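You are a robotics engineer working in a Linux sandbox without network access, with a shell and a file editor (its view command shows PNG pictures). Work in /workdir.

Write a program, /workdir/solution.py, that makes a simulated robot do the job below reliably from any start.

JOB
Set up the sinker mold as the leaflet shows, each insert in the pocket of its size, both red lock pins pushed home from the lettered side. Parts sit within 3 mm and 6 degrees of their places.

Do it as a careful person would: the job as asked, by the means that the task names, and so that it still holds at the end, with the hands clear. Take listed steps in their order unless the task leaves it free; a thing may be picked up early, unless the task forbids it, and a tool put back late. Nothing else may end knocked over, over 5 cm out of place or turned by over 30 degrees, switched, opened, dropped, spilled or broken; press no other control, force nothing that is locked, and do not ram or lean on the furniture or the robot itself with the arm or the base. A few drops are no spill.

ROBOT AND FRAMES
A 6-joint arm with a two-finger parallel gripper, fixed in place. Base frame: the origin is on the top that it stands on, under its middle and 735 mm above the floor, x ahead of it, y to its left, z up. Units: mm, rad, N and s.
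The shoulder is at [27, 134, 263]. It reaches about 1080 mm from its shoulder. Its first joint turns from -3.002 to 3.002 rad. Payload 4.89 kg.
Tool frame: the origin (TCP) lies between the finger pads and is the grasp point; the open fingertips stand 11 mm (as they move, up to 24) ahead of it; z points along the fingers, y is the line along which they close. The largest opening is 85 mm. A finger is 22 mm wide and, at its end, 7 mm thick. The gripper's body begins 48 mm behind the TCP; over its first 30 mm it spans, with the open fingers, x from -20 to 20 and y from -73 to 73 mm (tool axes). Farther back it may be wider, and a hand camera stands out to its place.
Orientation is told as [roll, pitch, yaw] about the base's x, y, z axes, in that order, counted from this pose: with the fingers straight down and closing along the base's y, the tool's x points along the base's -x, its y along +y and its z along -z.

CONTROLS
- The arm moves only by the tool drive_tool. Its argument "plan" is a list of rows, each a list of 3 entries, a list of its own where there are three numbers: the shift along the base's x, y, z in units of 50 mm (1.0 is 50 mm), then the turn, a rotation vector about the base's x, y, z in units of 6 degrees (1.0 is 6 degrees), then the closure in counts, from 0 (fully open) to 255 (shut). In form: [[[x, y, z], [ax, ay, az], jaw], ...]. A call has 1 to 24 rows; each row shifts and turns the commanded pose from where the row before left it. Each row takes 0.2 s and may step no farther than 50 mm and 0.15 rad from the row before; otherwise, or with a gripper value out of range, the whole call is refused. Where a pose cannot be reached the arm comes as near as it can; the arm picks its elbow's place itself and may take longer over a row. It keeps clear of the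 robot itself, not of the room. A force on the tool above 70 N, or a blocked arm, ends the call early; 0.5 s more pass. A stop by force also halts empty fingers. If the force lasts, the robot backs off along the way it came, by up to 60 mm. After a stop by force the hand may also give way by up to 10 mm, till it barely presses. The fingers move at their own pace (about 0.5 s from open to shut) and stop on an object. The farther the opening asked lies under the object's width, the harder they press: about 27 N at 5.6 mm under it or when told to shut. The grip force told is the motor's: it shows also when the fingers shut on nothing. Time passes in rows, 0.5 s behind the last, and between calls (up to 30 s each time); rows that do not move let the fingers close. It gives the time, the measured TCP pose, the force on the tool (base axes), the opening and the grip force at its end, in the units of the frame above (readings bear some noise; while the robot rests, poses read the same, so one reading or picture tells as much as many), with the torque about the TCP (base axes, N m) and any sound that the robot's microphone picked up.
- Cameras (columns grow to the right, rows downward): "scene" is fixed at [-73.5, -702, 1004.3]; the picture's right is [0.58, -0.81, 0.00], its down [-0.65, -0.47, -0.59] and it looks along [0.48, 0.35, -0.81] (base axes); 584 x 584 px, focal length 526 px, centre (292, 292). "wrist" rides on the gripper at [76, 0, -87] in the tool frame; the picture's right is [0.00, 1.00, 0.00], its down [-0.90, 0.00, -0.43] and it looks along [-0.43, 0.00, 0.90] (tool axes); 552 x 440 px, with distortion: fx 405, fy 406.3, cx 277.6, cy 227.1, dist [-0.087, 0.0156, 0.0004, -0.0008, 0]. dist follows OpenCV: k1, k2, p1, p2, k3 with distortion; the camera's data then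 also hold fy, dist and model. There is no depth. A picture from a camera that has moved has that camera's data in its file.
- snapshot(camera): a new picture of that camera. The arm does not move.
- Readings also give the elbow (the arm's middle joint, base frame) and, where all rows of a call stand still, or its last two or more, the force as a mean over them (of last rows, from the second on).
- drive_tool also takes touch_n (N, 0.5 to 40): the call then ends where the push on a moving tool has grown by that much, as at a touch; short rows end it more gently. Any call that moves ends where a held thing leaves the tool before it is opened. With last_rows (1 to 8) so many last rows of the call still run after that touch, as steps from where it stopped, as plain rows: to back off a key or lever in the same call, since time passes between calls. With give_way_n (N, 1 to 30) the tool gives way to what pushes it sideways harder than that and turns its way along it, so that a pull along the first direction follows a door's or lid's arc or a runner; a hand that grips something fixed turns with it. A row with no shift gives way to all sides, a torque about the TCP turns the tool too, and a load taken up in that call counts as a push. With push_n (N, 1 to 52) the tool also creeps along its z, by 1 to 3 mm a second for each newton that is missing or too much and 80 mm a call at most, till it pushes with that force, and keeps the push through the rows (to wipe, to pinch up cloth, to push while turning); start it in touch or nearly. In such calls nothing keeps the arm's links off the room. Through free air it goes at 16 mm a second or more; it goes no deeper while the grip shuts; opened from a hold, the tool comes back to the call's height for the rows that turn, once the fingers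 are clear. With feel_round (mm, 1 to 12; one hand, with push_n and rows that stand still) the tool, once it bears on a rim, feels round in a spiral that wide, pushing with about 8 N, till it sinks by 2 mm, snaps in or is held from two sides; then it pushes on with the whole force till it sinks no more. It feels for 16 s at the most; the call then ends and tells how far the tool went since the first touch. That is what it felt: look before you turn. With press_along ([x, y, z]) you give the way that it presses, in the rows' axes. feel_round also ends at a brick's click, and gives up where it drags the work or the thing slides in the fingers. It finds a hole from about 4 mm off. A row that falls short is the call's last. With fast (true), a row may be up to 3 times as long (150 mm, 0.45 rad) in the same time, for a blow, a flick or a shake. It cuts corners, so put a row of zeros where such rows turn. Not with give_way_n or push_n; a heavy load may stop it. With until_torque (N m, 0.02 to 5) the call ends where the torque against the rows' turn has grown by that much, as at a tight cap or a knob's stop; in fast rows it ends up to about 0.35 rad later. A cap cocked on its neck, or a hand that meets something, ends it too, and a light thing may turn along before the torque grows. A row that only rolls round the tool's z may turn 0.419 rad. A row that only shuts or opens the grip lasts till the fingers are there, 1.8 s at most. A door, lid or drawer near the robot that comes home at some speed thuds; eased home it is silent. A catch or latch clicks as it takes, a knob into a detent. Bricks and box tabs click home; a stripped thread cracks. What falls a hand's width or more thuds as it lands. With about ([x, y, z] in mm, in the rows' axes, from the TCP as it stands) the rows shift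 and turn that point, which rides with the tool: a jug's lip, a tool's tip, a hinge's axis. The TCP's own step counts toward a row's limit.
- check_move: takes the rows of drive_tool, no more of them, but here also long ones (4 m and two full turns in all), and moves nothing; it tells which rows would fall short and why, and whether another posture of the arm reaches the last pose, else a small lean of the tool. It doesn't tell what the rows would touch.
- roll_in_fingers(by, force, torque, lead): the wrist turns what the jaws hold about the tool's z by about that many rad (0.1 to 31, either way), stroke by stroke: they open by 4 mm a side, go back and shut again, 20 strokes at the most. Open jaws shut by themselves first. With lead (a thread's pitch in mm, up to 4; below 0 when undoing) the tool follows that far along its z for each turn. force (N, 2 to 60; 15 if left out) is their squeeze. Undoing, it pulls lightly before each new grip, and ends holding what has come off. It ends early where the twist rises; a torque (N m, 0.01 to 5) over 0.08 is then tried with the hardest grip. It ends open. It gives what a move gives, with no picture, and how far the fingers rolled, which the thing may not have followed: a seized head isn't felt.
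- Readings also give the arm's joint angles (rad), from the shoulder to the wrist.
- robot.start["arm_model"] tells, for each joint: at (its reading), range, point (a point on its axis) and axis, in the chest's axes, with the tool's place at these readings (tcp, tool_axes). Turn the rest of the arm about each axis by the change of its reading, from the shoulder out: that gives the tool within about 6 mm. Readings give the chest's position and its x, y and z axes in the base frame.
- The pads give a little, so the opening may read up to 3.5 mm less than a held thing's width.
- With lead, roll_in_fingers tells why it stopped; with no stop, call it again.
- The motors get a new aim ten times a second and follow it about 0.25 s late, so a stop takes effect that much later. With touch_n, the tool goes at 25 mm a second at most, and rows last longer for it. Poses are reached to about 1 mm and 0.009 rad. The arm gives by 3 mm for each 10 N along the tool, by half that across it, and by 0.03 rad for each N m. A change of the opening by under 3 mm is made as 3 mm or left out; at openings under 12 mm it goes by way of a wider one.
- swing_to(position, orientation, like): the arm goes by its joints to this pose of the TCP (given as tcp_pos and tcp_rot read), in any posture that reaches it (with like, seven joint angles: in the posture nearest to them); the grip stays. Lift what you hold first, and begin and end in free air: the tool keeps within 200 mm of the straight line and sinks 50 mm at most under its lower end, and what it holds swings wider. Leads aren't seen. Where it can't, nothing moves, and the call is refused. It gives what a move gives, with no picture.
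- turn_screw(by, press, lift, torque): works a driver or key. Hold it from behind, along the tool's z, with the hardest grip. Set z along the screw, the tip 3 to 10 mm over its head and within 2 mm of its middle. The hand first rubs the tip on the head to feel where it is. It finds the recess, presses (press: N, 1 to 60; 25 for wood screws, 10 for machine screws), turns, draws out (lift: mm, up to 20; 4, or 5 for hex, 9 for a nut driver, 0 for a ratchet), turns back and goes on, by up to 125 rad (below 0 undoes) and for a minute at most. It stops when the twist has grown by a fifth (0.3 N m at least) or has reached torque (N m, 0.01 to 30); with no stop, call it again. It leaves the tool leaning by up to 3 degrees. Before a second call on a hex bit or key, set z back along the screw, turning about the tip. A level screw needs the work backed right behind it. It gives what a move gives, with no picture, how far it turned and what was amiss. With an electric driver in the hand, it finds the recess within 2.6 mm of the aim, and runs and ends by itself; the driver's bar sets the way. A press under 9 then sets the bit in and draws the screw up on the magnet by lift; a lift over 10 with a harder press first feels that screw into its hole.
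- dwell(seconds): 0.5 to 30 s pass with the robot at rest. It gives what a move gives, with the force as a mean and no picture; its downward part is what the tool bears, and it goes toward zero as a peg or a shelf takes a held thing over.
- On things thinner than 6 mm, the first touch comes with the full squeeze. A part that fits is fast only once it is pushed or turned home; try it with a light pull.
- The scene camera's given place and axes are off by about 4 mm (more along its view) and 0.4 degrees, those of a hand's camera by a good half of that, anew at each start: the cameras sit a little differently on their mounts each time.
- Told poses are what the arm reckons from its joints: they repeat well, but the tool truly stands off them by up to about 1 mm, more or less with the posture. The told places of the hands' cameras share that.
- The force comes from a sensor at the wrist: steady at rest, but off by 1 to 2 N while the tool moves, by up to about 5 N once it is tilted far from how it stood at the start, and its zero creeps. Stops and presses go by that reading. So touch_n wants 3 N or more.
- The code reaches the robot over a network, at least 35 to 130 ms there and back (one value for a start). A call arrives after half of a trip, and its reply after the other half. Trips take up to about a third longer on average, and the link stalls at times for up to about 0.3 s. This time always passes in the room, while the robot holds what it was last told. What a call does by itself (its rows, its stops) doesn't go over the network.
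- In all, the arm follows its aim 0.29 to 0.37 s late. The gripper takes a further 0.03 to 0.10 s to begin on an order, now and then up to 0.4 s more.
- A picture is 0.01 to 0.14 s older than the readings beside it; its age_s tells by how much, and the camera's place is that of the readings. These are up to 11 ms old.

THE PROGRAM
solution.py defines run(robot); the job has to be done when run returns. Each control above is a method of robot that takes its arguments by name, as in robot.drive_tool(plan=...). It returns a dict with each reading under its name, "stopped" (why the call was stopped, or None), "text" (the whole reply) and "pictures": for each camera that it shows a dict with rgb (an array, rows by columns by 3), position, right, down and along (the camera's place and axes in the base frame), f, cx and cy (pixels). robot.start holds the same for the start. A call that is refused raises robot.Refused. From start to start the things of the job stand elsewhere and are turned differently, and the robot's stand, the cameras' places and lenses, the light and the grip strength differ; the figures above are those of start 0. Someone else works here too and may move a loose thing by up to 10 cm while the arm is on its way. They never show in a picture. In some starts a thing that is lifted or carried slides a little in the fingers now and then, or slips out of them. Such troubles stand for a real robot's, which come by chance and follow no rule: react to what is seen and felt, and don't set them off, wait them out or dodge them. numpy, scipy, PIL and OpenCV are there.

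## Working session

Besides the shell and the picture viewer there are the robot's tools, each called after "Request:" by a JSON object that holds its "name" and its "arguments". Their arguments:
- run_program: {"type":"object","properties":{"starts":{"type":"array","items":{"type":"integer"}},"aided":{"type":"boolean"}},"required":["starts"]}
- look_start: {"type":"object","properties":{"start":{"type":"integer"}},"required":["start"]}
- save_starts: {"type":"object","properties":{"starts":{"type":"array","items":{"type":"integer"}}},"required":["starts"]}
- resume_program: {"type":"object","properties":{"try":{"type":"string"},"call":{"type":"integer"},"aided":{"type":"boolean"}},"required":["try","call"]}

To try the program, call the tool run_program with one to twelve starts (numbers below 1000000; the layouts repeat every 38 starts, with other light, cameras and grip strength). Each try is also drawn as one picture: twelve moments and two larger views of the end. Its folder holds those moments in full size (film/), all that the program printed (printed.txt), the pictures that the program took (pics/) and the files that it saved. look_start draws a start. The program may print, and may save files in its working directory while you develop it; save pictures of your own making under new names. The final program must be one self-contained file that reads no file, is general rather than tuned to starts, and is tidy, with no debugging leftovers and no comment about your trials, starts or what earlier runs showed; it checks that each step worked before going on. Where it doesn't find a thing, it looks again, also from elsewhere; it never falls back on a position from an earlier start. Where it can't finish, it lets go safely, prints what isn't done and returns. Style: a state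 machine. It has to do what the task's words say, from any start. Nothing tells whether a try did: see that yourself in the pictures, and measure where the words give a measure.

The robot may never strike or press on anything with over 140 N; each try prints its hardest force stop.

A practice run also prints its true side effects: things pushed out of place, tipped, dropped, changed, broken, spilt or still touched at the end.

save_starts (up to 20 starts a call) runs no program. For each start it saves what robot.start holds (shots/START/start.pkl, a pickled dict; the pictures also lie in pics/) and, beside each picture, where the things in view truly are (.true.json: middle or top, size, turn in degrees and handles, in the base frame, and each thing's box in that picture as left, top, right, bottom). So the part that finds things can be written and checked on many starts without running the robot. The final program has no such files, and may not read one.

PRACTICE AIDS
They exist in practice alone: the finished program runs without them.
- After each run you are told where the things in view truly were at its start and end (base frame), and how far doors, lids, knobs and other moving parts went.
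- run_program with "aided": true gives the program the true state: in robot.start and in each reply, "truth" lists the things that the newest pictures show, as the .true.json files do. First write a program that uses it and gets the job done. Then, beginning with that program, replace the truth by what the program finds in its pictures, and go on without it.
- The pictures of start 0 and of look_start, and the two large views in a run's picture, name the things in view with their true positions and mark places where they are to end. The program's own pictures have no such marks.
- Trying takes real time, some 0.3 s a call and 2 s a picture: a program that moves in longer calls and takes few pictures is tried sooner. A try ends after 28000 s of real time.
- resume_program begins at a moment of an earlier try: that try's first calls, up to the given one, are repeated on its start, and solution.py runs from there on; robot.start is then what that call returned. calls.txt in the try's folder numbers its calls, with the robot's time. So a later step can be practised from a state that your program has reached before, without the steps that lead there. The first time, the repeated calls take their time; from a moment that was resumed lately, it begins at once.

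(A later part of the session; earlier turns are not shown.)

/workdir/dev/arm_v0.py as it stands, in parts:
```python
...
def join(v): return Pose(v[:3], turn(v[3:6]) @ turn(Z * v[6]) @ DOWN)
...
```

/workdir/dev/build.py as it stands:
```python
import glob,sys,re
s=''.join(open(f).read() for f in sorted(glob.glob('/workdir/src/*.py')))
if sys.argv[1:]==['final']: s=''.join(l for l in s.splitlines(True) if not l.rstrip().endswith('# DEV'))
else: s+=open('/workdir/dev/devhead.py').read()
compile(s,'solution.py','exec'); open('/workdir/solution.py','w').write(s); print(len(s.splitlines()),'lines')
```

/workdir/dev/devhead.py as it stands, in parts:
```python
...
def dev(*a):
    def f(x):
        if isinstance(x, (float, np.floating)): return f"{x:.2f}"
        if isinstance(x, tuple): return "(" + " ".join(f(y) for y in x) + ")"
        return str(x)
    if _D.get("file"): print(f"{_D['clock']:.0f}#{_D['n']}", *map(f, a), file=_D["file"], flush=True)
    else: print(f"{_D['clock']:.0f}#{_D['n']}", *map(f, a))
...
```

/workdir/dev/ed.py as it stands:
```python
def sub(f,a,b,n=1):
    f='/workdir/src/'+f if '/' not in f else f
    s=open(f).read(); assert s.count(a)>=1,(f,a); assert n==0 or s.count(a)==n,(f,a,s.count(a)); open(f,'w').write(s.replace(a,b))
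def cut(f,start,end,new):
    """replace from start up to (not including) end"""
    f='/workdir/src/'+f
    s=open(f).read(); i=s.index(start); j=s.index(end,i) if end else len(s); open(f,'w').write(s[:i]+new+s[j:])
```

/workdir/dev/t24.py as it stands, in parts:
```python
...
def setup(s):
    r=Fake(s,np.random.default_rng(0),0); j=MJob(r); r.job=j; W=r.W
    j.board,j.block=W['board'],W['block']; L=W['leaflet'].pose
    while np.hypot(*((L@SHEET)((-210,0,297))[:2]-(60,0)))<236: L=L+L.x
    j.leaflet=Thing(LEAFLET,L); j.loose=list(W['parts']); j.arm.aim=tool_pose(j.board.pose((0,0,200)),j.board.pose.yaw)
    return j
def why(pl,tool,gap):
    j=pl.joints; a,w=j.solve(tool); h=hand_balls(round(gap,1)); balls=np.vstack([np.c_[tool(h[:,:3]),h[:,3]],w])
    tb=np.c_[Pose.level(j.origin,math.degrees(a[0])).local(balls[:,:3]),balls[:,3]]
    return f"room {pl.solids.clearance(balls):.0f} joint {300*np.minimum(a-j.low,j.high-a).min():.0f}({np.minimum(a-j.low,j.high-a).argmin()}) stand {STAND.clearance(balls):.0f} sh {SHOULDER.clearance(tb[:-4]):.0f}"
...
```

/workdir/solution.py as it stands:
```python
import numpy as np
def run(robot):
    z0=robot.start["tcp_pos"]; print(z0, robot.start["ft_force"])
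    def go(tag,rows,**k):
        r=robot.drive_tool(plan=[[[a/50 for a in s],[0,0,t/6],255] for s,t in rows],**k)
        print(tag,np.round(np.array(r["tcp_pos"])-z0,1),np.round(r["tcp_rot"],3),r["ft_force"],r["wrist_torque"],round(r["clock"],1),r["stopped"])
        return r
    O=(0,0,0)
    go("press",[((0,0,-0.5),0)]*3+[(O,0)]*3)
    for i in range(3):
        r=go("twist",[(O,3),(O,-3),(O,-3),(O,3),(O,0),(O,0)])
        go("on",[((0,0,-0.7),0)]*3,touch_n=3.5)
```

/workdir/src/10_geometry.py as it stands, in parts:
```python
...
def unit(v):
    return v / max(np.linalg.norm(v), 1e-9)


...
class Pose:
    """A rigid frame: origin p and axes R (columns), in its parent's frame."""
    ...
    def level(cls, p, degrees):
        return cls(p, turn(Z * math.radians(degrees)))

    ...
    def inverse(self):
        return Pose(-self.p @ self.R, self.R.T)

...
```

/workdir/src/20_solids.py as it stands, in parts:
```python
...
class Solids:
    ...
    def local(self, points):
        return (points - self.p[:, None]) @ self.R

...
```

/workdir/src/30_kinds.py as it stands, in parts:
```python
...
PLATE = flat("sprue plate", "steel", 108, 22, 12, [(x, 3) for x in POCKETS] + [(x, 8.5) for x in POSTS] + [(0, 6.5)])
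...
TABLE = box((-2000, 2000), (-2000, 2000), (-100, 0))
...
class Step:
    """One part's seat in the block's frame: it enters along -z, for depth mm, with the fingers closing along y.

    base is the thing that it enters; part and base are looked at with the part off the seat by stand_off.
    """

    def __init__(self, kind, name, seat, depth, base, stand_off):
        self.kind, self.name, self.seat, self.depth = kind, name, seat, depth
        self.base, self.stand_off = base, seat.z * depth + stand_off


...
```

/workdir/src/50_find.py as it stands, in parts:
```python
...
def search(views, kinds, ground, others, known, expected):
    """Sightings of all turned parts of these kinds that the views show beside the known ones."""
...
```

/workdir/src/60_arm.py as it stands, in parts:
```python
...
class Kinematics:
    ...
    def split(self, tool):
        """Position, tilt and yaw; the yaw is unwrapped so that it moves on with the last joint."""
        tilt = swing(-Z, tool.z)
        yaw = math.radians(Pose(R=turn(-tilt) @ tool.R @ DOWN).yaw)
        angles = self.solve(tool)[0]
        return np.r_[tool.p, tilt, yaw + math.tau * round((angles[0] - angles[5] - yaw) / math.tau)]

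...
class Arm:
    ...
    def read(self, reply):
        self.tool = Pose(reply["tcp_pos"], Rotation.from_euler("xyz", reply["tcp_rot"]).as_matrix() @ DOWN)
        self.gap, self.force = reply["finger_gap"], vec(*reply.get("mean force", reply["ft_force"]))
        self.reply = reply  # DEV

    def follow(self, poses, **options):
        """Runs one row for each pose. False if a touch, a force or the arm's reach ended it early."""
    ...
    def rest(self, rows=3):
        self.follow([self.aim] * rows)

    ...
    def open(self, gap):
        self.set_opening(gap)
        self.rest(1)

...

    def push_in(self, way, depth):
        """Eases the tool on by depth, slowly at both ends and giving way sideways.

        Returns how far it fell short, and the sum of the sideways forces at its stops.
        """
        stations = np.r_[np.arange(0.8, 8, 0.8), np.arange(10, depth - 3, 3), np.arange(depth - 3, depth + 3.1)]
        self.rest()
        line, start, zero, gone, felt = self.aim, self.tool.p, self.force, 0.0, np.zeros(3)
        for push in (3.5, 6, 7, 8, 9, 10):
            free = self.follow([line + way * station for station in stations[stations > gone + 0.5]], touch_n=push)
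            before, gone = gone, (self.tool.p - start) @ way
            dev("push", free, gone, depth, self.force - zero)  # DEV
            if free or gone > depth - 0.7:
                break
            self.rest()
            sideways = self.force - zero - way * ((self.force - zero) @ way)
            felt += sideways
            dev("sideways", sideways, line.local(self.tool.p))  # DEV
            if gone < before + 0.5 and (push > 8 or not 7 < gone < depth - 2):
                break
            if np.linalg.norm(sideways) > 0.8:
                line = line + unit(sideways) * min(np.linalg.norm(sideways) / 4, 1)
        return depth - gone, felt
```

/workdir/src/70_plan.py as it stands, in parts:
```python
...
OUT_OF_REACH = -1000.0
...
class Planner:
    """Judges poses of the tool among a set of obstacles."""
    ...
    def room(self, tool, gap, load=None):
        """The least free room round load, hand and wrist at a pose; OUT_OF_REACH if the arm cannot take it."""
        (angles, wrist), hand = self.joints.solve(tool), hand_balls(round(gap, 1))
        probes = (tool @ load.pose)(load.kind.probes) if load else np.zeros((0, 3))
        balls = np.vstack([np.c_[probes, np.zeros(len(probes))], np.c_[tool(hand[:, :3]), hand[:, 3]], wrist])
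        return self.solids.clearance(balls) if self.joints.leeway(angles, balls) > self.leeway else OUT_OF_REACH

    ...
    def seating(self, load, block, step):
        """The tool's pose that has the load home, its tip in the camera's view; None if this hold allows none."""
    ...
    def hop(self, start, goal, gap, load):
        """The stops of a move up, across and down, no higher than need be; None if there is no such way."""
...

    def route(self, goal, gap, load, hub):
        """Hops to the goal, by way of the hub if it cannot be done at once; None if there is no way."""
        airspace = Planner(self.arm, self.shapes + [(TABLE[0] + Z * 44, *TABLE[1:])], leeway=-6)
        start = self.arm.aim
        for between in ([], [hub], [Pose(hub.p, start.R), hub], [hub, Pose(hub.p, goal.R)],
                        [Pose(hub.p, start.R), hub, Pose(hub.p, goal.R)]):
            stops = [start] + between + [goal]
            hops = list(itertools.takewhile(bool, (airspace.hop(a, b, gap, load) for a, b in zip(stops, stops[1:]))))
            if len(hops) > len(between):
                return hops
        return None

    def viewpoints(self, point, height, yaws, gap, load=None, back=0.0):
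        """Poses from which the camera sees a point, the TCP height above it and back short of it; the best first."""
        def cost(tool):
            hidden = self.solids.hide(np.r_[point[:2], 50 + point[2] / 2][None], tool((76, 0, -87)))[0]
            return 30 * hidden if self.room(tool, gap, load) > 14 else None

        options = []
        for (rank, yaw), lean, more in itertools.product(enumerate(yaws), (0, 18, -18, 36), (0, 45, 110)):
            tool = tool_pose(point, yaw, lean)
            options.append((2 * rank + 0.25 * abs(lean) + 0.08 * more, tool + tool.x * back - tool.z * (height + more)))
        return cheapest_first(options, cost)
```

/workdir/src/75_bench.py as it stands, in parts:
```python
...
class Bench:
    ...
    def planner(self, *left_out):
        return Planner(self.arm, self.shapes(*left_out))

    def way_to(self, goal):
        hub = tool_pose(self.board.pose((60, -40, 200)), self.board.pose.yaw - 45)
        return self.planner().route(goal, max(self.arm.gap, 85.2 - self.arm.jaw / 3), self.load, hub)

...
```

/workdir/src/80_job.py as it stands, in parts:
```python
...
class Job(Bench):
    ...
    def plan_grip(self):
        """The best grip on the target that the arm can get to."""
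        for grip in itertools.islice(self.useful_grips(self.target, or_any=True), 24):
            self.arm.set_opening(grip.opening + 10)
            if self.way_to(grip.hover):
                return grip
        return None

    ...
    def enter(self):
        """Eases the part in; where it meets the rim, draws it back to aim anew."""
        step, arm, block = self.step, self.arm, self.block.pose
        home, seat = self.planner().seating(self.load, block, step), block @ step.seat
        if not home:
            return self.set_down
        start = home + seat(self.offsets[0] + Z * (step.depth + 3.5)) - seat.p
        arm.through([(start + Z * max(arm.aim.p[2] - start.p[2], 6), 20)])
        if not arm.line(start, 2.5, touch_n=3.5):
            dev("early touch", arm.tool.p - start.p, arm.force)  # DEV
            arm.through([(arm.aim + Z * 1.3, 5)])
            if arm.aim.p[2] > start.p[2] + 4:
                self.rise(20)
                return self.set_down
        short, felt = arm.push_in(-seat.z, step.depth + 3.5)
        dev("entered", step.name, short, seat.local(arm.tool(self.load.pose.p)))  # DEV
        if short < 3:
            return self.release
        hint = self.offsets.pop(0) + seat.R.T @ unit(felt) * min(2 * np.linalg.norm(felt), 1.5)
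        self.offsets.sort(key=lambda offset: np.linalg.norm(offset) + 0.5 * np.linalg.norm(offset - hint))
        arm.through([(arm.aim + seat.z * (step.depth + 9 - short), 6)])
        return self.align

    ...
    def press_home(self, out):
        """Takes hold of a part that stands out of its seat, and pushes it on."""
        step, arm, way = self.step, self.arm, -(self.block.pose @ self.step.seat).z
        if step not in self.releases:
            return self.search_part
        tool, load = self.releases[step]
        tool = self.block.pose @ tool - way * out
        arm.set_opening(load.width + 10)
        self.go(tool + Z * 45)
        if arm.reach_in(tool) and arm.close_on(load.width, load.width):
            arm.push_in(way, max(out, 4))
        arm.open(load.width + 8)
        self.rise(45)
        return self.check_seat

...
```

```bash
cd /workdir; ls runs | tail -30; cat runs/021*/printed.txt; grep -n -E "push|sideways|entered" runs/020_start51/log.txt | head -70 | cut -c1-150
```

```text
016_start4
017_start1
018_start18
018_start23
018_start33
018_start4
019_start38
019_start43
019_start44
019_start50
019_start56
019_start57
019_start60
019_start63
019_start66
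019_start67
019_start68
019_start70
020_start40
020_start41
020_start45
020_start47
020_start48
020_start49
020_start51
020_start52
020_start53
020_start63
020_start67
021_start51
[503.6, -347.4, 76.5] [0.5, -0.4, -1.5]
press [-0.1  0.  -0.4] [0.005 0.007 3.136] [-0.4, 0.1, 2.4] [0.0, 0.08, 0.01] 200.8 None
twist [-0.4  0.2 -0.5] [0.01  0.007 3.138] [-0.1, 0.8, 3.1] [-0.05, 0.1, 0.0] 202.6 None
on [-0.4  0.2 -0.5] [0.009 0.007 3.138] [0.4, -0.1, 0.7] [-0.08, 0.07, 0.02] 204.1 stopped in row 3: the force on the tool changed by as much as was asked; the commanded pose now lies on the row's line, as far along as the tool got
twist [-0.1  0.4 -1. ] [4.000e-03 3.000e-03 3.138e+00] [0.3, -0.2, -1.9] [0.02, 0.04, 0.03] 206.0 None
on [-0.1  0.2 -2.6] [4.000e-03 3.000e-03 3.138e+00] [0.6, -0.4, -1.4] [0.03, 0.09, 0.02] 207.3 None
twist [ 0.   0.3 -2.8] [2.00e-03 3.00e-03 3.14e+00] [-0.4, -0.4, -1.5] [0.03, -0.04, 0.02] 209.2 None
on [-0.1  0.5 -4.7] [2.00e-03 3.00e-03 3.14e+00] [0.4, 0.0, -1.8] [-0.02, 0.05, 0.04] 210.4 None
37:82#39 push False 21.70 21.50 [-0.13 -0.42  0.23]
38:82#39 entered 1/4 oz insert -0.20 [ 0.19  0.23 -0.32]
55:105#53 push False 21.70 21.50 [ 0.08 -0.07  1.75]
56:105#53 entered 1/2 oz insert -0.20 [ 0.14 -0.37  0.08]
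85:172#85 push False 5.10 21.50 [-0.7  -0.65 -0.2 ]
86:174#86 sideways [-0.54 -0.65  0.  ] [-0.04 -0.13  5.03]
87:177#87 push False 21.60 21.50 [-0.8  -0.25  2.1 ]
88:177#87 entered 1 oz insert -0.10 [ 0.61 -0.22 -0.01]
105:198#101 push False 12.30 21.50 [ 0.63 -0.5  -0.17]
106:199#102 sideways [ 0.53 -0.45  0.  ] [ 0.05 -0.06 12.09]
107:200#103 push False 12.40 21.50 [ 0.73 -0.4  -0.27]
108:201#104 sideways [ 0.75 -0.44  0.  ] [ 0.05 -0.06 12.49]
109:203#105 push False 12.50 21.50 [ 0.53 -0.3   2.03]
110:204#106 sideways [ 0.51 -0.3   0.  ] [-0.23 -0.07 12.49]
111:205#107 push False 12.60 21.50 [ 0.43 -0.4   1.93]
112:207#108 sideways [ 0.49 -0.33  0.  ] [-0.23 -0.07 12.59]
113:208#109 push False 12.60 21.50 [0.33 0.   1.83]
114:209#110 sideways [0.41 0.01 0.  ] [-0.14 -0.17 12.59]
115:209#110 entered 2 oz insert 8.90 [ 0.45 -0.15  8.83]
121:221#117 push False 4.80 21.50 [-0.23 -0.03 -0.37]
122:222#118 sideways [-0.23  0.01 -0.  ] [-0.08  0.05  4.63]
123:224#119 push False 12.60 21.50 [ 0.07  0.07 -0.37]
124:226#120 sideways [ 0.06  0.03 -0.  ] [-0.34  0.03 12.73]
125:227#121 push False 12.70 21.50 [-0.83 -0.13  1.33]
126:228#122 sideways [-0.72 -0.08 -0.  ] [-0.44  0.03 12.73]
127:229#123 push False 12.80 21.50 [-0.33  0.37  1.53]
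128:230#124 sideways [ 0.07 -0.19  0.  ] [-0.34  0.13 12.73]
129:232#125 push False 12.70 21.50 [ 0.07 -0.13  1.93]
130:233#126 sideways [ 0.11 -0.26  0.  ] [-0.34  0.13 12.73]
131:233#126 entered 2 oz insert 8.80 [ 0.73 -0.08  8.68]
137:245#133 push False 4.50 21.50 [-0.13 -0.11 -0.05]
138:246#134 sideways [-0.79  1.39 -0.  ] [ 0.29 -0.04  4.5 ]
139:248#135 push False 12.70 21.50 [-0.23  0.19 -0.05]
140:249#136 sideways [-0.36 -0.04 -0.  ] [ 0.21 -0.11 12.7 ]
141:250#137 push False 12.70 21.50 [-0.53 -0.11  1.95]
142:252#138 sideways [-0.39 -0.27  0.  ] [ 0.21 -0.11 12.7 ]
143:253#139 push False 12.70 21.50 [-0.33 -0.41  1.95]
144:254#140 sideways [-0.38 -0.4   0.  ] [ 0.21 -0.11 12.7 ]
145:255#141 push False 12.70 21.50 [-0.33 -0.31  2.45]
146:257#142 sideways [-0.42 -0.32  0.  ] [ 0.31 -0.11 12.7 ]
147:257#142 entered 2 oz insert 8.80 [ 0.43 -0.54  8.73]
153:269#149 push False 4.50 21.50 [-0.03 -0.08 -0.84]
154:270#150 sideways [ 0.48 -0.24  0.  ] [0.56 0.05 4.81]
155:272#151 push False 12.20 21.50 [ 0.27  0.52 -0.54]
156:273#152 sideways [ 2.63 -0.37  0.  ] [ 0.59 -0.06 12.21]
157:274#153 push False 12.50 21.50 [0.27 0.42 1.76]
158:276#154 sideways [-0.17  0.13 -0.  ] [ 0.34  0.04 12.62]
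159:277#155 push False 12.40 21.50 [-0.03  0.22  2.16]
160:278#156 sideways [-0.01  0.2  -0.  ] [ 0.34  0.04 12.62]
161:280#157 push False 12.50 21.50 [0.37 0.32 1.96]
162:281#158 sideways [0.2  0.12 0.  ] [ 0.34  0.04 12.62]
163:281#158 entered 2 oz insert 9.00 [-0.28 -0.37  8.69]
169:294#165 push False 12.40 21.50 [0.28 0.14 0.12]
170:295#166 sideways [ 0.18  0.21 -0.  ] [ 0.38  0.24 12.79]
171:296#167 push False 12.40 21.50 [0.28 0.14 0.12]
172:297#168 sideways [ 0.18 -0.09  0.  ] [ 0.48  0.24 12.78]
173:299#169 push False 12.60 21.50 [-0.22 -0.06  2.82]
174:300#170 sideways [-0.06 -0.16  0.  ] [ 0.48  0.34 12.88]
175:301#171 push False 12.60 21.50 [-0.12  0.24  2.82]
176:302#172 sideways [ 0.11  0.14 -0.  ] [ 0.48  0.34 12.88]
177:304#173 push False 12.70 21.50 [-0.12  0.44  2.82]
178:305#174 sideways [ 0.08  0.35 -0.  ] [ 0.58  0.34 12.98]
179:305#174 entered 2 oz insert 8.80 [-0.15  0.84  8.3 ]
185:316#181 push False 4.10 21.50 [0.3  0.   0.41]
186:318#182 sideways [ 0.2  -0.02  0.  ] [-0.27  0.24  3.64]
187:319#183 push False 4.60 21.50 [ 0.1  -0.2   0.41]
188:320#184 sideways [-0.14 -0.19  0.  ] [0.75 0.03 4.41]
189:322#185 push False 4.70 21.50 [ 0.1  -0.7   0.51]
190:323#186 sideways [-0.09 -0.35  0.  ] [ 0.05 -0.57  4.23]
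191:323#186 entered 2 oz insert 16.80 [ 2.42  0.54 17.54]
```

```bash
cd /workdir; cat dev/mock.py; grep -n -m12 -B6 -A12 "BLOCK" runs/020_start63/log.txt | head -80 | cut -c1-170
```

```text
"""Dry run: kinematic robot, perception by truth.  usage: mock.py seed dropchance layouts..."""
import sys,pickle; sys.path.insert(0,'dev')
from lib import *
import lib
NAME={'quarter ounce insert':INSERTS[0],'half ounce insert':INSERTS[1],'one ounce insert':INSERTS[2],'two ounce insert':INSERTS[3],'pouring cup':CUP}
TRUE=os.environ.get('RANDOM_HEAD') is None
def world(s,rng):
    T={}
    for c in('scene','wrist'):
        for t in json.load(open(f'shots/{s}/pics/000_{c}.true.json'))['things']: T[t['name']]=t
    pl=T['sprue plate']; B=Pose.level([*pl['centre'][:2],0],pl['yaw'])@Pose((10,-85,0))
    W=dict(board=Thing(BOARD,B),block=Thing(BLOCK,B@BLOCK_ON_BOARD)); lf=T.get('mold leaflet')
    W['leaflet']=Thing(LEAFLET,Pose.level([*lf['centre'][:2],0],lf['yaw'])@Pose((0,-96.5,0)) if lf else B@Pose((0,188,0)))
    parts=[Thing(PLATE,B@Pose((-10,85,22)))]+[Thing(k,B@p) for k in PINS for p in HOLDERS[k]]
    for n,k in NAME.items():
        t=T.get(n,dict(centre=[183,-139,12],tilt=90,yaw=0))
        ax=Z if t['tilt']<20 else -Z if t['tilt']>140 else heading(t['yaw']+rng.choice([90,-90]) if TRUE else rng.uniform(0,360))
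        if n not in T: ax=Y
        parts.append(Thing(k,Pose.along(vec(*t['centre'])-ax*k.length/2,ax)))
    W['parts']=parts; return W
class Fake:
    class Refused(Exception): pass
    def __init__(r,s,rng,drop):
        r.start=pickle.load(open(f'shots/{s}/start.pkl','rb')); r.W=world(s,rng); r.rng=rng; r.drop=drop
        r.tool=Pose(r.start['tcp_pos'],Rotation.from_euler('xyz',r.start['tcp_rot']).as_matrix()@DOWN); r.gap=85; r.held=None; r.clock=0; r.calls=0; r.drops=0; r.minlee=99
    def drive_tool(r,plan,**k):
        stopped=None; r.calls+=1; assert 1<=len(plan)<=24
        for sh,ro,jaw in plan:
            assert np.linalg.norm(sh)<=1.0001 and np.linalg.norm(ro)*math.radians(6)<=0.1501,(sh,ro)
            r.tool=r.tool.nudged(np.r_[vec(*sh)*50,vec(*ro)*math.radians(6)]); want=85.2-jaw/3; r.clock+=.2
            if r.held:
                r.held[0].pose=r.tool@r.held[1].pose
                if want>r.held[1].width: r.settle(r.held[0]); r.held=None
                elif r.rng.random()<r.drop and r.held[0].kind not in (LEAFLET,PLATE) and r.tool.p[2]>110:
                    r.fall(r.held[0]); r.held=None; stopped='left'; r.gap=0; r.drops+=1; break
            elif want<1 and r.gap>2:
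                P=r.W['parts']+[r.W['leaflet']]; c=r.tool(Z*12)
                t=min(P,key=lambda t:Solids(t.shapes).distance(c[None])[0])
                if Solids(t.shapes).distance(c[None])[0]<6:
                    r.held=(t,Load.gripped(t,r.tool)) if t.kind is not LEAFLET else (t,type('L',(),dict(pose=r.tool.inverse()@t.pose,width=3)))
            r.gap=r.held[1].width-.5 if r.held else want
            j=r.job.arm.joints; a,b=j.solve(r.tool); h=hand_balls(round(r.gap,1)); r.minlee=min(r.minlee,j.leeway(a,np.vstack([np.c_[r.tool(h[:,:3]),h[:,3]],b])))
        r.clock+=.6; pass
        return dict(tcp_pos=r.tool.p,tcp_rot=Rotation.from_matrix(r.tool.R@DOWN).as_euler('xyz'),finger_gap=r.gap,ft_force=[0,0,0],stopped=stopped,text='')
    def settle(r,t):
        if t.kind is LEAFLET: return
        B=r.W['block'].pose
        for st in leaflet_steps():
            if st.kind is t.kind and np.linalg.norm((B@st.seat)(t.kind.middle)-t.middle)<8: t.pose=B@st.seat; return
        t.pose=t.pose+Z*((22 if t.kind is PLATE else 12)-t.pose(t.kind.points)[:,2].min())
    def fall(r,t):
        others=Solids(shapes_of([r.W['block'],r.W['leaflet']]+[p for p in r.W['parts'] if p is not t])+r.W['board'].shapes[1:])
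        for i in range(500):
            c=np.r_[t.middle[:2]+r.rng.normal(0,50,2),0]; z=Solids(r.W['board'].shapes[:1]).height(c); ax=heading(r.rng.uniform(0,360))
            pose=Pose.along(c+Z*(z+t.kind.width/2)-ax*head_of(t.kind)[0][2],ax); P=pose(t.kind.points)
            if others.distance(P).min()>0 and Solids(r.W['board'].shapes[:1]).distance(P).min()>-.5: t.pose=pose; return
class MJob(Job):
    def look(s,goal=None):
        if goal: s.go(goal)
        return 1
    def find_board(s):
        W=s.robot.W; s.board=W['board']; s.leaflet=Thing(LEAFLET,W['leaflet'].pose); return s.measure_leaflet
    def free_parts(s):
        B=s.block.pose
        return [t for t in s.robot.W['parts'] if not any(st.kind is t.kind and np.linalg.norm((B@st.seat)(t.kind.middle)-t.middle)<1 for st in leaflet_steps())]
    def take_stock(s,views,kinds,least=0): s.loose=[t for t in s.loose if t.kind not in kinds]+[Thing(t.kind,t.pose) for t in s.free_parts() if t.kind in kinds]
    def recognise(s,t,views): return t
    def measure_load(s,v): return True
    def track_mold(s,b,v): return True
    def standing_out(s,st,v): return 0 if any(st.kind is t.kind and np.linalg.norm((s.block.pose@st.seat)(t.kind.middle)-t.middle)<1 for t in s.robot.W['parts']) else None
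def one(s,seed,drop,verbose):
    r=Fake(s,np.random.default_rng(seed*100+s),drop); W=r.W; log=[]
    G=lib.__dict__
    G['dev']=(lambda *a: (log.append(a), verbose and print(f'{r.clock:.0f}',*a)))
    G['scan']=lambda v,p,a,sp:(W['leaflet'].pose,3); G['fit']=lambda t,*a,**k:t; G['support']=lambda *a:(1,100); G['find_flat']=lambda *a:W['block']
    j=MJob(r); r.job=j; t0=time.process_time(); j.run()
    if j.todo and j.target: print('   stuck on',j.target.kind.name,'board',W['board'].pose.p,W['board'].pose.yaw,'local',W['board'].pose.local(j.target.middle),W['board'].pose.R.T@j.target.pose.z)
    n=lambda w:sum(a[:2]==('--',w) for a in log)
    print(f"  layout {s}: clock {r.clock:.0f} cpu {time.process_time()-t0:.0f} set_down {n('set_down')} make_room {n('make_room')} back_off {n('back_off')} slide {n('slide_leaflet')} drops {r.drops} leeway {r.minlee:.0f}",flush=True)
if __name__=='__main__':
    L=[int(a) for a in sys.argv[3:] if a!='v']
    for s in L or range(38): one(s,int(sys.argv[1]),float(sys.argv[2]),'v' in sys.argv)
249-390#209 -- approach
250-390#209 grip [ 166.97 -222.98   39.22] [-0.43  0.25 -0.87] [ 0.75 -0.43 -0.5 ] 38.20 [10.53  0.   39.2 ]
251-394#211   recognise pouring cup [ 159.6 -216.6   15. ] tilt 0 yaw 1.1 0.84 T[-0.4  0.4 -0. ] t0 (0.84 163)
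252-394#211 -- take
253-399#214 held 22.10 [0.21 0.29 0.05] [-1.02  1.29  3.26] [0. 0. 1.]
254-399#214 -- align
255:399#214 BLOCKED go:1126 < look:1131 < align:1528 < run:1285 
256-399#214 -- back_off
257-399#214 -- align
258:399#214 BLOCKED go:1126 < look:1131 < align:1528 < run:1285 
259-399#214 -- back_off
260-399#214 -- align
261:399#214 BLOCKED go:1126 < look:1131 < align:1528 < run:1285 
262-399#214 -- back_off
263-399#214 -- align
264:399#214 BLOCKED go:1126 < look:1131 < align:1528 < run:1285 
265-399#214 -- back_off
266-399#214 -- align
267:399#214 BLOCKED go:1126 < look:1131 < align:1528 < run:1285 
268-399#214 -- back_off
269-399#214 -- align
270:399#214 BLOCKED go:1126 < look:1131 < align:1528 < run:1285 
271-399#214 -- back_off
272-399#214 -- align
273:399#214 BLOCKED go:1126 < look:1131 < align:1528 < run:1285 
274-399#214 -- back_off
275-399#214 -- align
276:399#214 BLOCKED go:1126 < look:1131 < align:1528 < run:1285 
277-399#214 -- back_off
278-399#214 -- align
279:399#214 BLOCKED go:1126 < look:1131 < align:1528 < run:1285 
280-399#214 -- back_off
281-399#214 -- give_up
282-399#214 -- set_down
283-399#214 -- park
284-432#218 end; cpu 69.15
```

```bash
cd /workdir; cat dev/lib.py | head -30; cat > dev/t30.py <<'E'
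import sys; sys.path.insert(0,'dev')
from t24 import *
j=setup(25)
steps=j.todo; j.done=steps[:-1]; j.todo=steps[-1:]
cup=[t for t in j.loose if t.kind is CUP][0]; print(cup.pose.p); j.loose=[cup]; j.target=cup
cup.pose=Pose((159.6,-216.6,0))
g=j.plan_grip(); print(g.tool.p,g.tool.z,g.tool.x,g.way,g.opening)
j.loose=[]; j.load=g.load; j.arm.aim=g.tool; j.arm.gap=22.1; j.arm.jaw=255
pl=j.planner()
for h in list(range(0,100,10))+list(range(100,300,25)): print(h,why(pl,g.tool+Z*h,22.1))
home=pl.seating(g.load,j.block.pose,j.step); goal=home+j.block.pose.R@j.step.stand_off
print(goal.p,goal.z,goal.x)
print(j.way_to(goal))
j.arm.aim=g.hover; print(g.hover.p,j.way_to(goal))
E
python dev/build.py; OMP_NUM_THREADS=1 python dev/t30.py
```

```text
import glob, json, os, sys, time
_src=''.join(open(f).read() for f in sorted(glob.glob('/workdir/src/*.py')))
_src+=open('/workdir/dev/devhead.py').read()
exec(compile(_src,'solution','exec'),globals())
np.set_printoptions(precision=2,suppress=True,linewidth=170)
CAM=Pose((76,0,-87),np.array([[0,1,0],[-.9026,0,-.4304],[-.4304,0,.9026]]).T)
def loadpic(p):
    j=json.load(open(p[:-4]+'.json')); j['rgb']=cv2.imread(p)[:,:,::-1].copy(); return j
def mkview(p,error,gap=85):
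    j=loadpic(p); tool=Pose(j['position'],np.c_[j['right'],j['down'],j['along']])@CAM.inverse()
    v=View(j,error,CAM.inverse() if 'wrist' in p else None,gap); v.path=p
    return v
def draw(v,things,others=(),sc=2,crop=None,gamma=0.75,hand=False):
    im=cv2.imread(v.path); im=(255*(im/255.)**gamma).astype(np.uint8); im=cv2.resize(im,None,fx=sc,fy=sc,interpolation=cv2.INTER_CUBIC)
    for t in things:
        P,_,_=v.outline(t,list(others)+[s for o in things if o is not t for s in o.shapes])
        for u in v.project(P): cv2.circle(im,tuple(np.round((u+.5)*sc-.5).astype(int)),1,(255,0,255) ,-1)
    if hand:
        for s in v.hand:
            h=cv2.convexHull(v.project(corners(s)).astype(np.float32)); cv2.polylines(im,[np.round(h*sc).astype(np.int32)],True,(0,255,255),1)
    if crop is not None:
        if isinstance(crop,int):
            c=v.project(things[0].middle[None])[0]; crop=(c[0]-crop,c[1]-crop,c[0]+crop,c[1]+crop)
        x0,y0,x1,y1=[max(0,int(a*sc)) for a in crop]; im=im[y0:y1,x0:x1]
    return im
def sheet(ims,n,out='view/a.png'):
    H=max(i.shape[0] for i in ims); W=max(i.shape[1] for i in ims)
    ims=[cv2.copyMakeBorder(i,0,H-i.shape[0],0,W-i.shape[1],0) for i in ims]
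    while len(ims)%n: ims.append(np.zeros_like(ims[0]))
    cv2.imwrite(out,np.vstack([np.hstack(ims[i:i+n]) for i in range(0,len(ims),n)]))
1699 lines
[ 160. -217.    0.]
[ 167.01 -224.01   39.21] [-0.35  0.35 -0.87] [-0.61  0.61  0.5 ] [0. 0. 1.] 38.2
0 room 13 joint 50(2) stand 11 sh 98
10 room 23 joint 51(2) stand 6 sh 100
20 room 33 joint 52(2) stand 2 sh 101
30 room 43 joint 54(2) stand -2 sh 104
40 room 53 joint 56(2) stand -5 sh 106
50 room 58 joint 58(2) stand -6 sh 109
60 room 64 joint 61(2) stand -6 sh 108
70 room 71 joint 63(2) stand -6 sh 106
80 room 78 joint 66(2) stand -6 sh 105
90 room 86 joint 70(2) stand -3 sh 104
100 room 95 joint 73(2) stand 4 sh 104
125 room 117 joint 83(2) stand 24 sh 105
150 room 140 joint 94(2) stand 49 sh 109
175 room 164 joint 106(2) stand 74 sh 116
200 room 188 joint 119(2) stand 92 sh 122
225 room 212 joint 132(0) stand 92 sh 118
250 room 236 joint 132(0) stand 92 sh 118
275 room 261 joint 132(0) stand 92 sh 121
[ 505.48 -339.    125.21] [-0.5   0.   -0.87] [-0.87  0.    0.5 ]
None
[ 167.01 -224.01   92.  ] None
```

```bash
cd /workdir; cat > dev/catches.py <<'E'
import sys,glob,re,collections
rows=collections.defaultdict(list)
for pre in sys.argv[1:]:
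  for d in sorted(glob.glob(f'runs/{pre}_*')):
    try: L=open(d+'/log.txt').read().splitlines()
    except: continue
    cur=[]
    for l in L:
        m=re.search(r' push (\w+) ([-\d.]+) ([\d.]+)',l)
        if m: cur.append(float(m[2]))
        m=re.search(r' entered (.*?) (-?[\d.]+) \[',l)
        if m:
            rows[re.sub(r' \d$','',m[1])].append((d.split('start')[1],cur,float(m[2]))); cur=[]
for k,v in rows.items():
    print(k,len(v),'clean',sum(len(c)==1 and s<3 for _,c,s in v),'failed',sum(s>=3 for _,c,s in v))
    print('   ',' | '.join(f"{n}:{','.join(f'{g:.0f}' for g in c)}{'X' if s>=3 else ''}" for n,c,s in v if len(c)>1 or s>=3))
E
python dev/catches.py 018 019 020
```

```text
1/4 oz insert 23 clean 16 failed 0
    38:11,22 | 57:8,14,14,22 | 60:14,14,14,14,14,22 | 63:6,22 | 41:6,22 | 48:6,23 | 53:14,22
1/2 oz insert 26 clean 19 failed 3
    38:5,6X | 50:4,4X | 50:3,3X | 50:5,21 | 57:20,20 | 48:13,14,22 | 53:6,22
1 oz insert 26 clean 12 failed 3
    38:13,14,14,14,14X | 38:6,13,14,22 | 44:13,22 | 50:6,22 | 56:13,13,14,22 | 60:13,13,14,22 | 63:13,14,22 | 40:20,20 | 51:5,22 | 52:12,12,12,12,12X | 52:13,13,13,13,13X | 52:5,13,14,22 | 53:6,22 | 63:5,21
2 oz insert 40 clean 8 failed 17
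    38:12,13,13,13,13X | 38:4,5,13,22 | 43:12,21 | 50:4,5X | 50:4,4,4X | 50:5,22 | 56:4,4X | 56:3,3X | 56:5,22 | 57:5,12,13,21 | 60:6,22 | 66:5,5X | 66:4,4X | 68:5,22 | 70:5,21 | 40:4,5,5X | 40:21,21 | 45:21,21 | 48:5,22 | 49:5,13,22 | 51:12,12,12,13,13X | 51:5,13,13,13,13X | 51:4,13,13,13,13X | 51:4,12,12,12,12X | 51:12,12,13,13,13X | 51:4,5,5X | 51:4,4X | 51:13,13,13,13,13X | 51:6,12,12,21 | 52:4,5X | 53:6,22 | 67:18,18,18,18,19
sprue plate 26 clean 6 failed 3
    38:7,31 | 43:31,31 | 50:31,31 | 56:5,5X | 56:5,5X | 56:5,6X | 56:6,31 | 57:31,31 | 66:30,30 | 67:5,31 | 68:31,31 | 70:26,31 | 40:4,30,30 | 41:30,31,31 | 45:5,12,31,31 | 48:5,30,30 | 49:14,31 | 51:30,30 | 52:6,32 | 63:6,32
lock pin 48 clean 38 failed 2
    38:16,31 | 50:8,31 | 56:7,31 | 67:3,4X | 67:5,6,31 | 70:6,6X | 45:25,31 | 48:9,32 | 49:6,31 | 67:6,30
core pin 102 clean 75 failed 10
    38:5,40 | 38:6,6X | 44:5,40 | 50:6,6X | 50:4,4X | 50:5,39 | 56:6,40 | 56:4,4X | 56:5,5X | 56:5,6,40 | 57:6,40 | 57:5,6,6X | 57:6,6X | 57:5,5X | 60:7,41 | 63:6,40 | 68:6,40 | 70:6,41 | 40:6,6X | 41:7,41 | 45:6,40 | 45:5,40 | 48:5,40 | 49:5,5X | 49:5,40 | 53:5,40 | 67:6,41
pouring cup 27 clean 9 failed 7
    43:5,5X | 43:4,4X | 44:11,11,12 | 56:4,4X | 56:3,3X | 56:5,13,13 | 57:5,13 | 68:5,13 | 70:5,14 | 40:6,15 | 41:4,14 | 45:5,14 | 48:6,14 | 49:4,4X | 49:5,5X | 49:4,4X | 49:6,15 | 67:12,12
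```

```bash
cd /workdir; mkdir -p dev/old/src020; cp src/*.py dev/old/src020/; cat > dev/e1.py <<'E'
import sys; sys.path.insert(0,'dev')
from ed import *
cut('60_arm.py','    def push_in(self',None,'''    def wiggle(self, pose, axis, degrees):
        """Goes to a pose and twists to and fro there, about the z of the frame axis."""
        self.follow([axis @ Pose.level((0, 0, 0), degrees * k) @ axis.inverse() @ pose for k in (0, 1, 0, -1) * 2 + (0,)])

    def push_in(self, seat, depth, twist):
        """Eases the tool on by depth along the seat's -z; where it catches, it gives way sideways and wiggles.

        Returns how far it fell short, and the sum of the sideways forces at its stops.
        """
        stations = np.r_[np.arange(0.8, 8, 0.8), np.arange(10, depth - 3, 3), np.arange(depth - 3, depth + 3.1)]
        self.rest()
        line, way, start, zero, felt = self.aim, -seat.z, self.tool.p, self.force, np.zeros(3)
        gone, ahead = 0.0, 0.0
        for push in (3.5, 4, 4, 5, 6, 7):
            free = self.follow([line + way * station for station in stations[stations > ahead + 0.3]], touch_n=push)
            before, gone = gone, (self.tool.p - start) @ way
            dev("push", free, gone, depth, self.force - zero)  # DEV
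            if free or gone > depth - 0.7:
                break
            self.rest()
            sideways = self.force - zero - way * ((self.force - zero) @ way)
            felt += sideways
            dev("sideways", sideways, line.local(self.tool.p))  # DEV
            if gone < before + 0.5 and (push > 6 or not 7 < gone < depth - 2):
                break
            if np.linalg.norm(sideways) > 0.8:
                line = line + unit(sideways) * min(np.linalg.norm(sideways) / 4, 1)
            ahead = gone + 1.5
            self.wiggle(line + way * ahead, seat, twist)
            dev("wiggled", (self.tool.p - start) @ way, self.force - zero)  # DEV
        return depth - gone, felt
''')
sub('30_kinds.py','''    base is the thing that it enters; part and base are looked at with the part off the seat by stand_off.
''','''    base is the thing that it enters; part and base are looked at with the part off the seat by stand_off.
    A part that catches is twisted to and fro by twist degrees.
''')
sub('30_kinds.py','''        self.base, self.stand_off = base, seat.z * depth + stand_off
''','''        self.base, self.stand_off, self.twist = base, seat.z * depth + stand_off, 0.4 if kind is PLATE else 3.0
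''')
sub('80_job.py','arm.push_in(-seat.z, step.depth + 3.5)','arm.push_in(seat, step.depth + 3.5, step.twist)')
sub('80_job.py','step, arm, way = self.step, self.arm, -(self.block.pose @ self.step.seat).z','step, arm, seat = self.step, self.arm, self.block.pose @ self.step.seat')
sub('80_job.py','tool = self.block.pose @ tool - way * out','tool = self.block.pose @ tool + seat.z * out')
sub('80_job.py','arm.push_in(way, max(out, 4))','arm.push_in(seat, max(out, 4), step.twist)')
cut('70_plan.py','    def route(self','    def viewpoints','''    def departure(self, gap):
        """The pose to rise from: the present one, drawn back along the fingers if the robot's body overhangs it."""
        aim = self.arm.aim
        poses = (aim - aim.z * back for back in (0, 20, 40, 60, 80))
        return next((pose for pose in poses if all(self.room(Pose(np.r_[pose.p[:2], height], pose.R), gap) > OUT_OF_REACH
                                                   for height in np.arange(pose.p[2] + 10, 160, 20))), aim)

    def route(self, goal, gap, load, hub):
        """Hops to the goal, by way of the hub if it cannot be done at once; None if there is no way."""
        airspace = Planner(self.arm, self.shapes + [(TABLE[0] + Z * 44, *TABLE[1:])], leeway=-6)
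        if hop := airspace.hop(self.arm.aim, goal, gap, load):
            return [hop]
        start = self.departure(gap)
        for between in ([], [hub], [Pose(hub.p, start.R), hub], [hub, Pose(hub.p, goal.R)],
                        [Pose(hub.p, start.R), hub, Pose(hub.p, goal.R)]):
            stops = [start] + between + [goal]
            hops = list(itertools.takewhile(bool, (airspace.hop(a, b, gap, load) for a, b in zip(stops, stops[1:]))))
            if len(hops) > len(between):
                return [[start]] + hops
        return None

''')
E
python dev/e1.py; python dev/build.py; OMP_NUM_THREADS=1 python dev/t30.py | tail -3
```

```text
1717 lines
[ 505.48 -339.    125.21] [-0.5   0.   -0.87] [-0.87  0.    0.5 ]
[[<lib.Pose object at 0x7fc164aab6b0>], [<lib.Pose object at 0x7fc164aaba70>, <lib.Pose object at 0x7fc16255a390>, <lib.Pose object at 0x7fc164aabf50>]]
[ 167.01 -224.01   92.  ] [[<lib.Pose object at 0x7fc164aab350>], [<lib.Pose object at 0x7fc16255ac30>, <lib.Pose object at 0x7fc16255a630>, <lib.Pose object at 0x7fc164aabf50>]]
```

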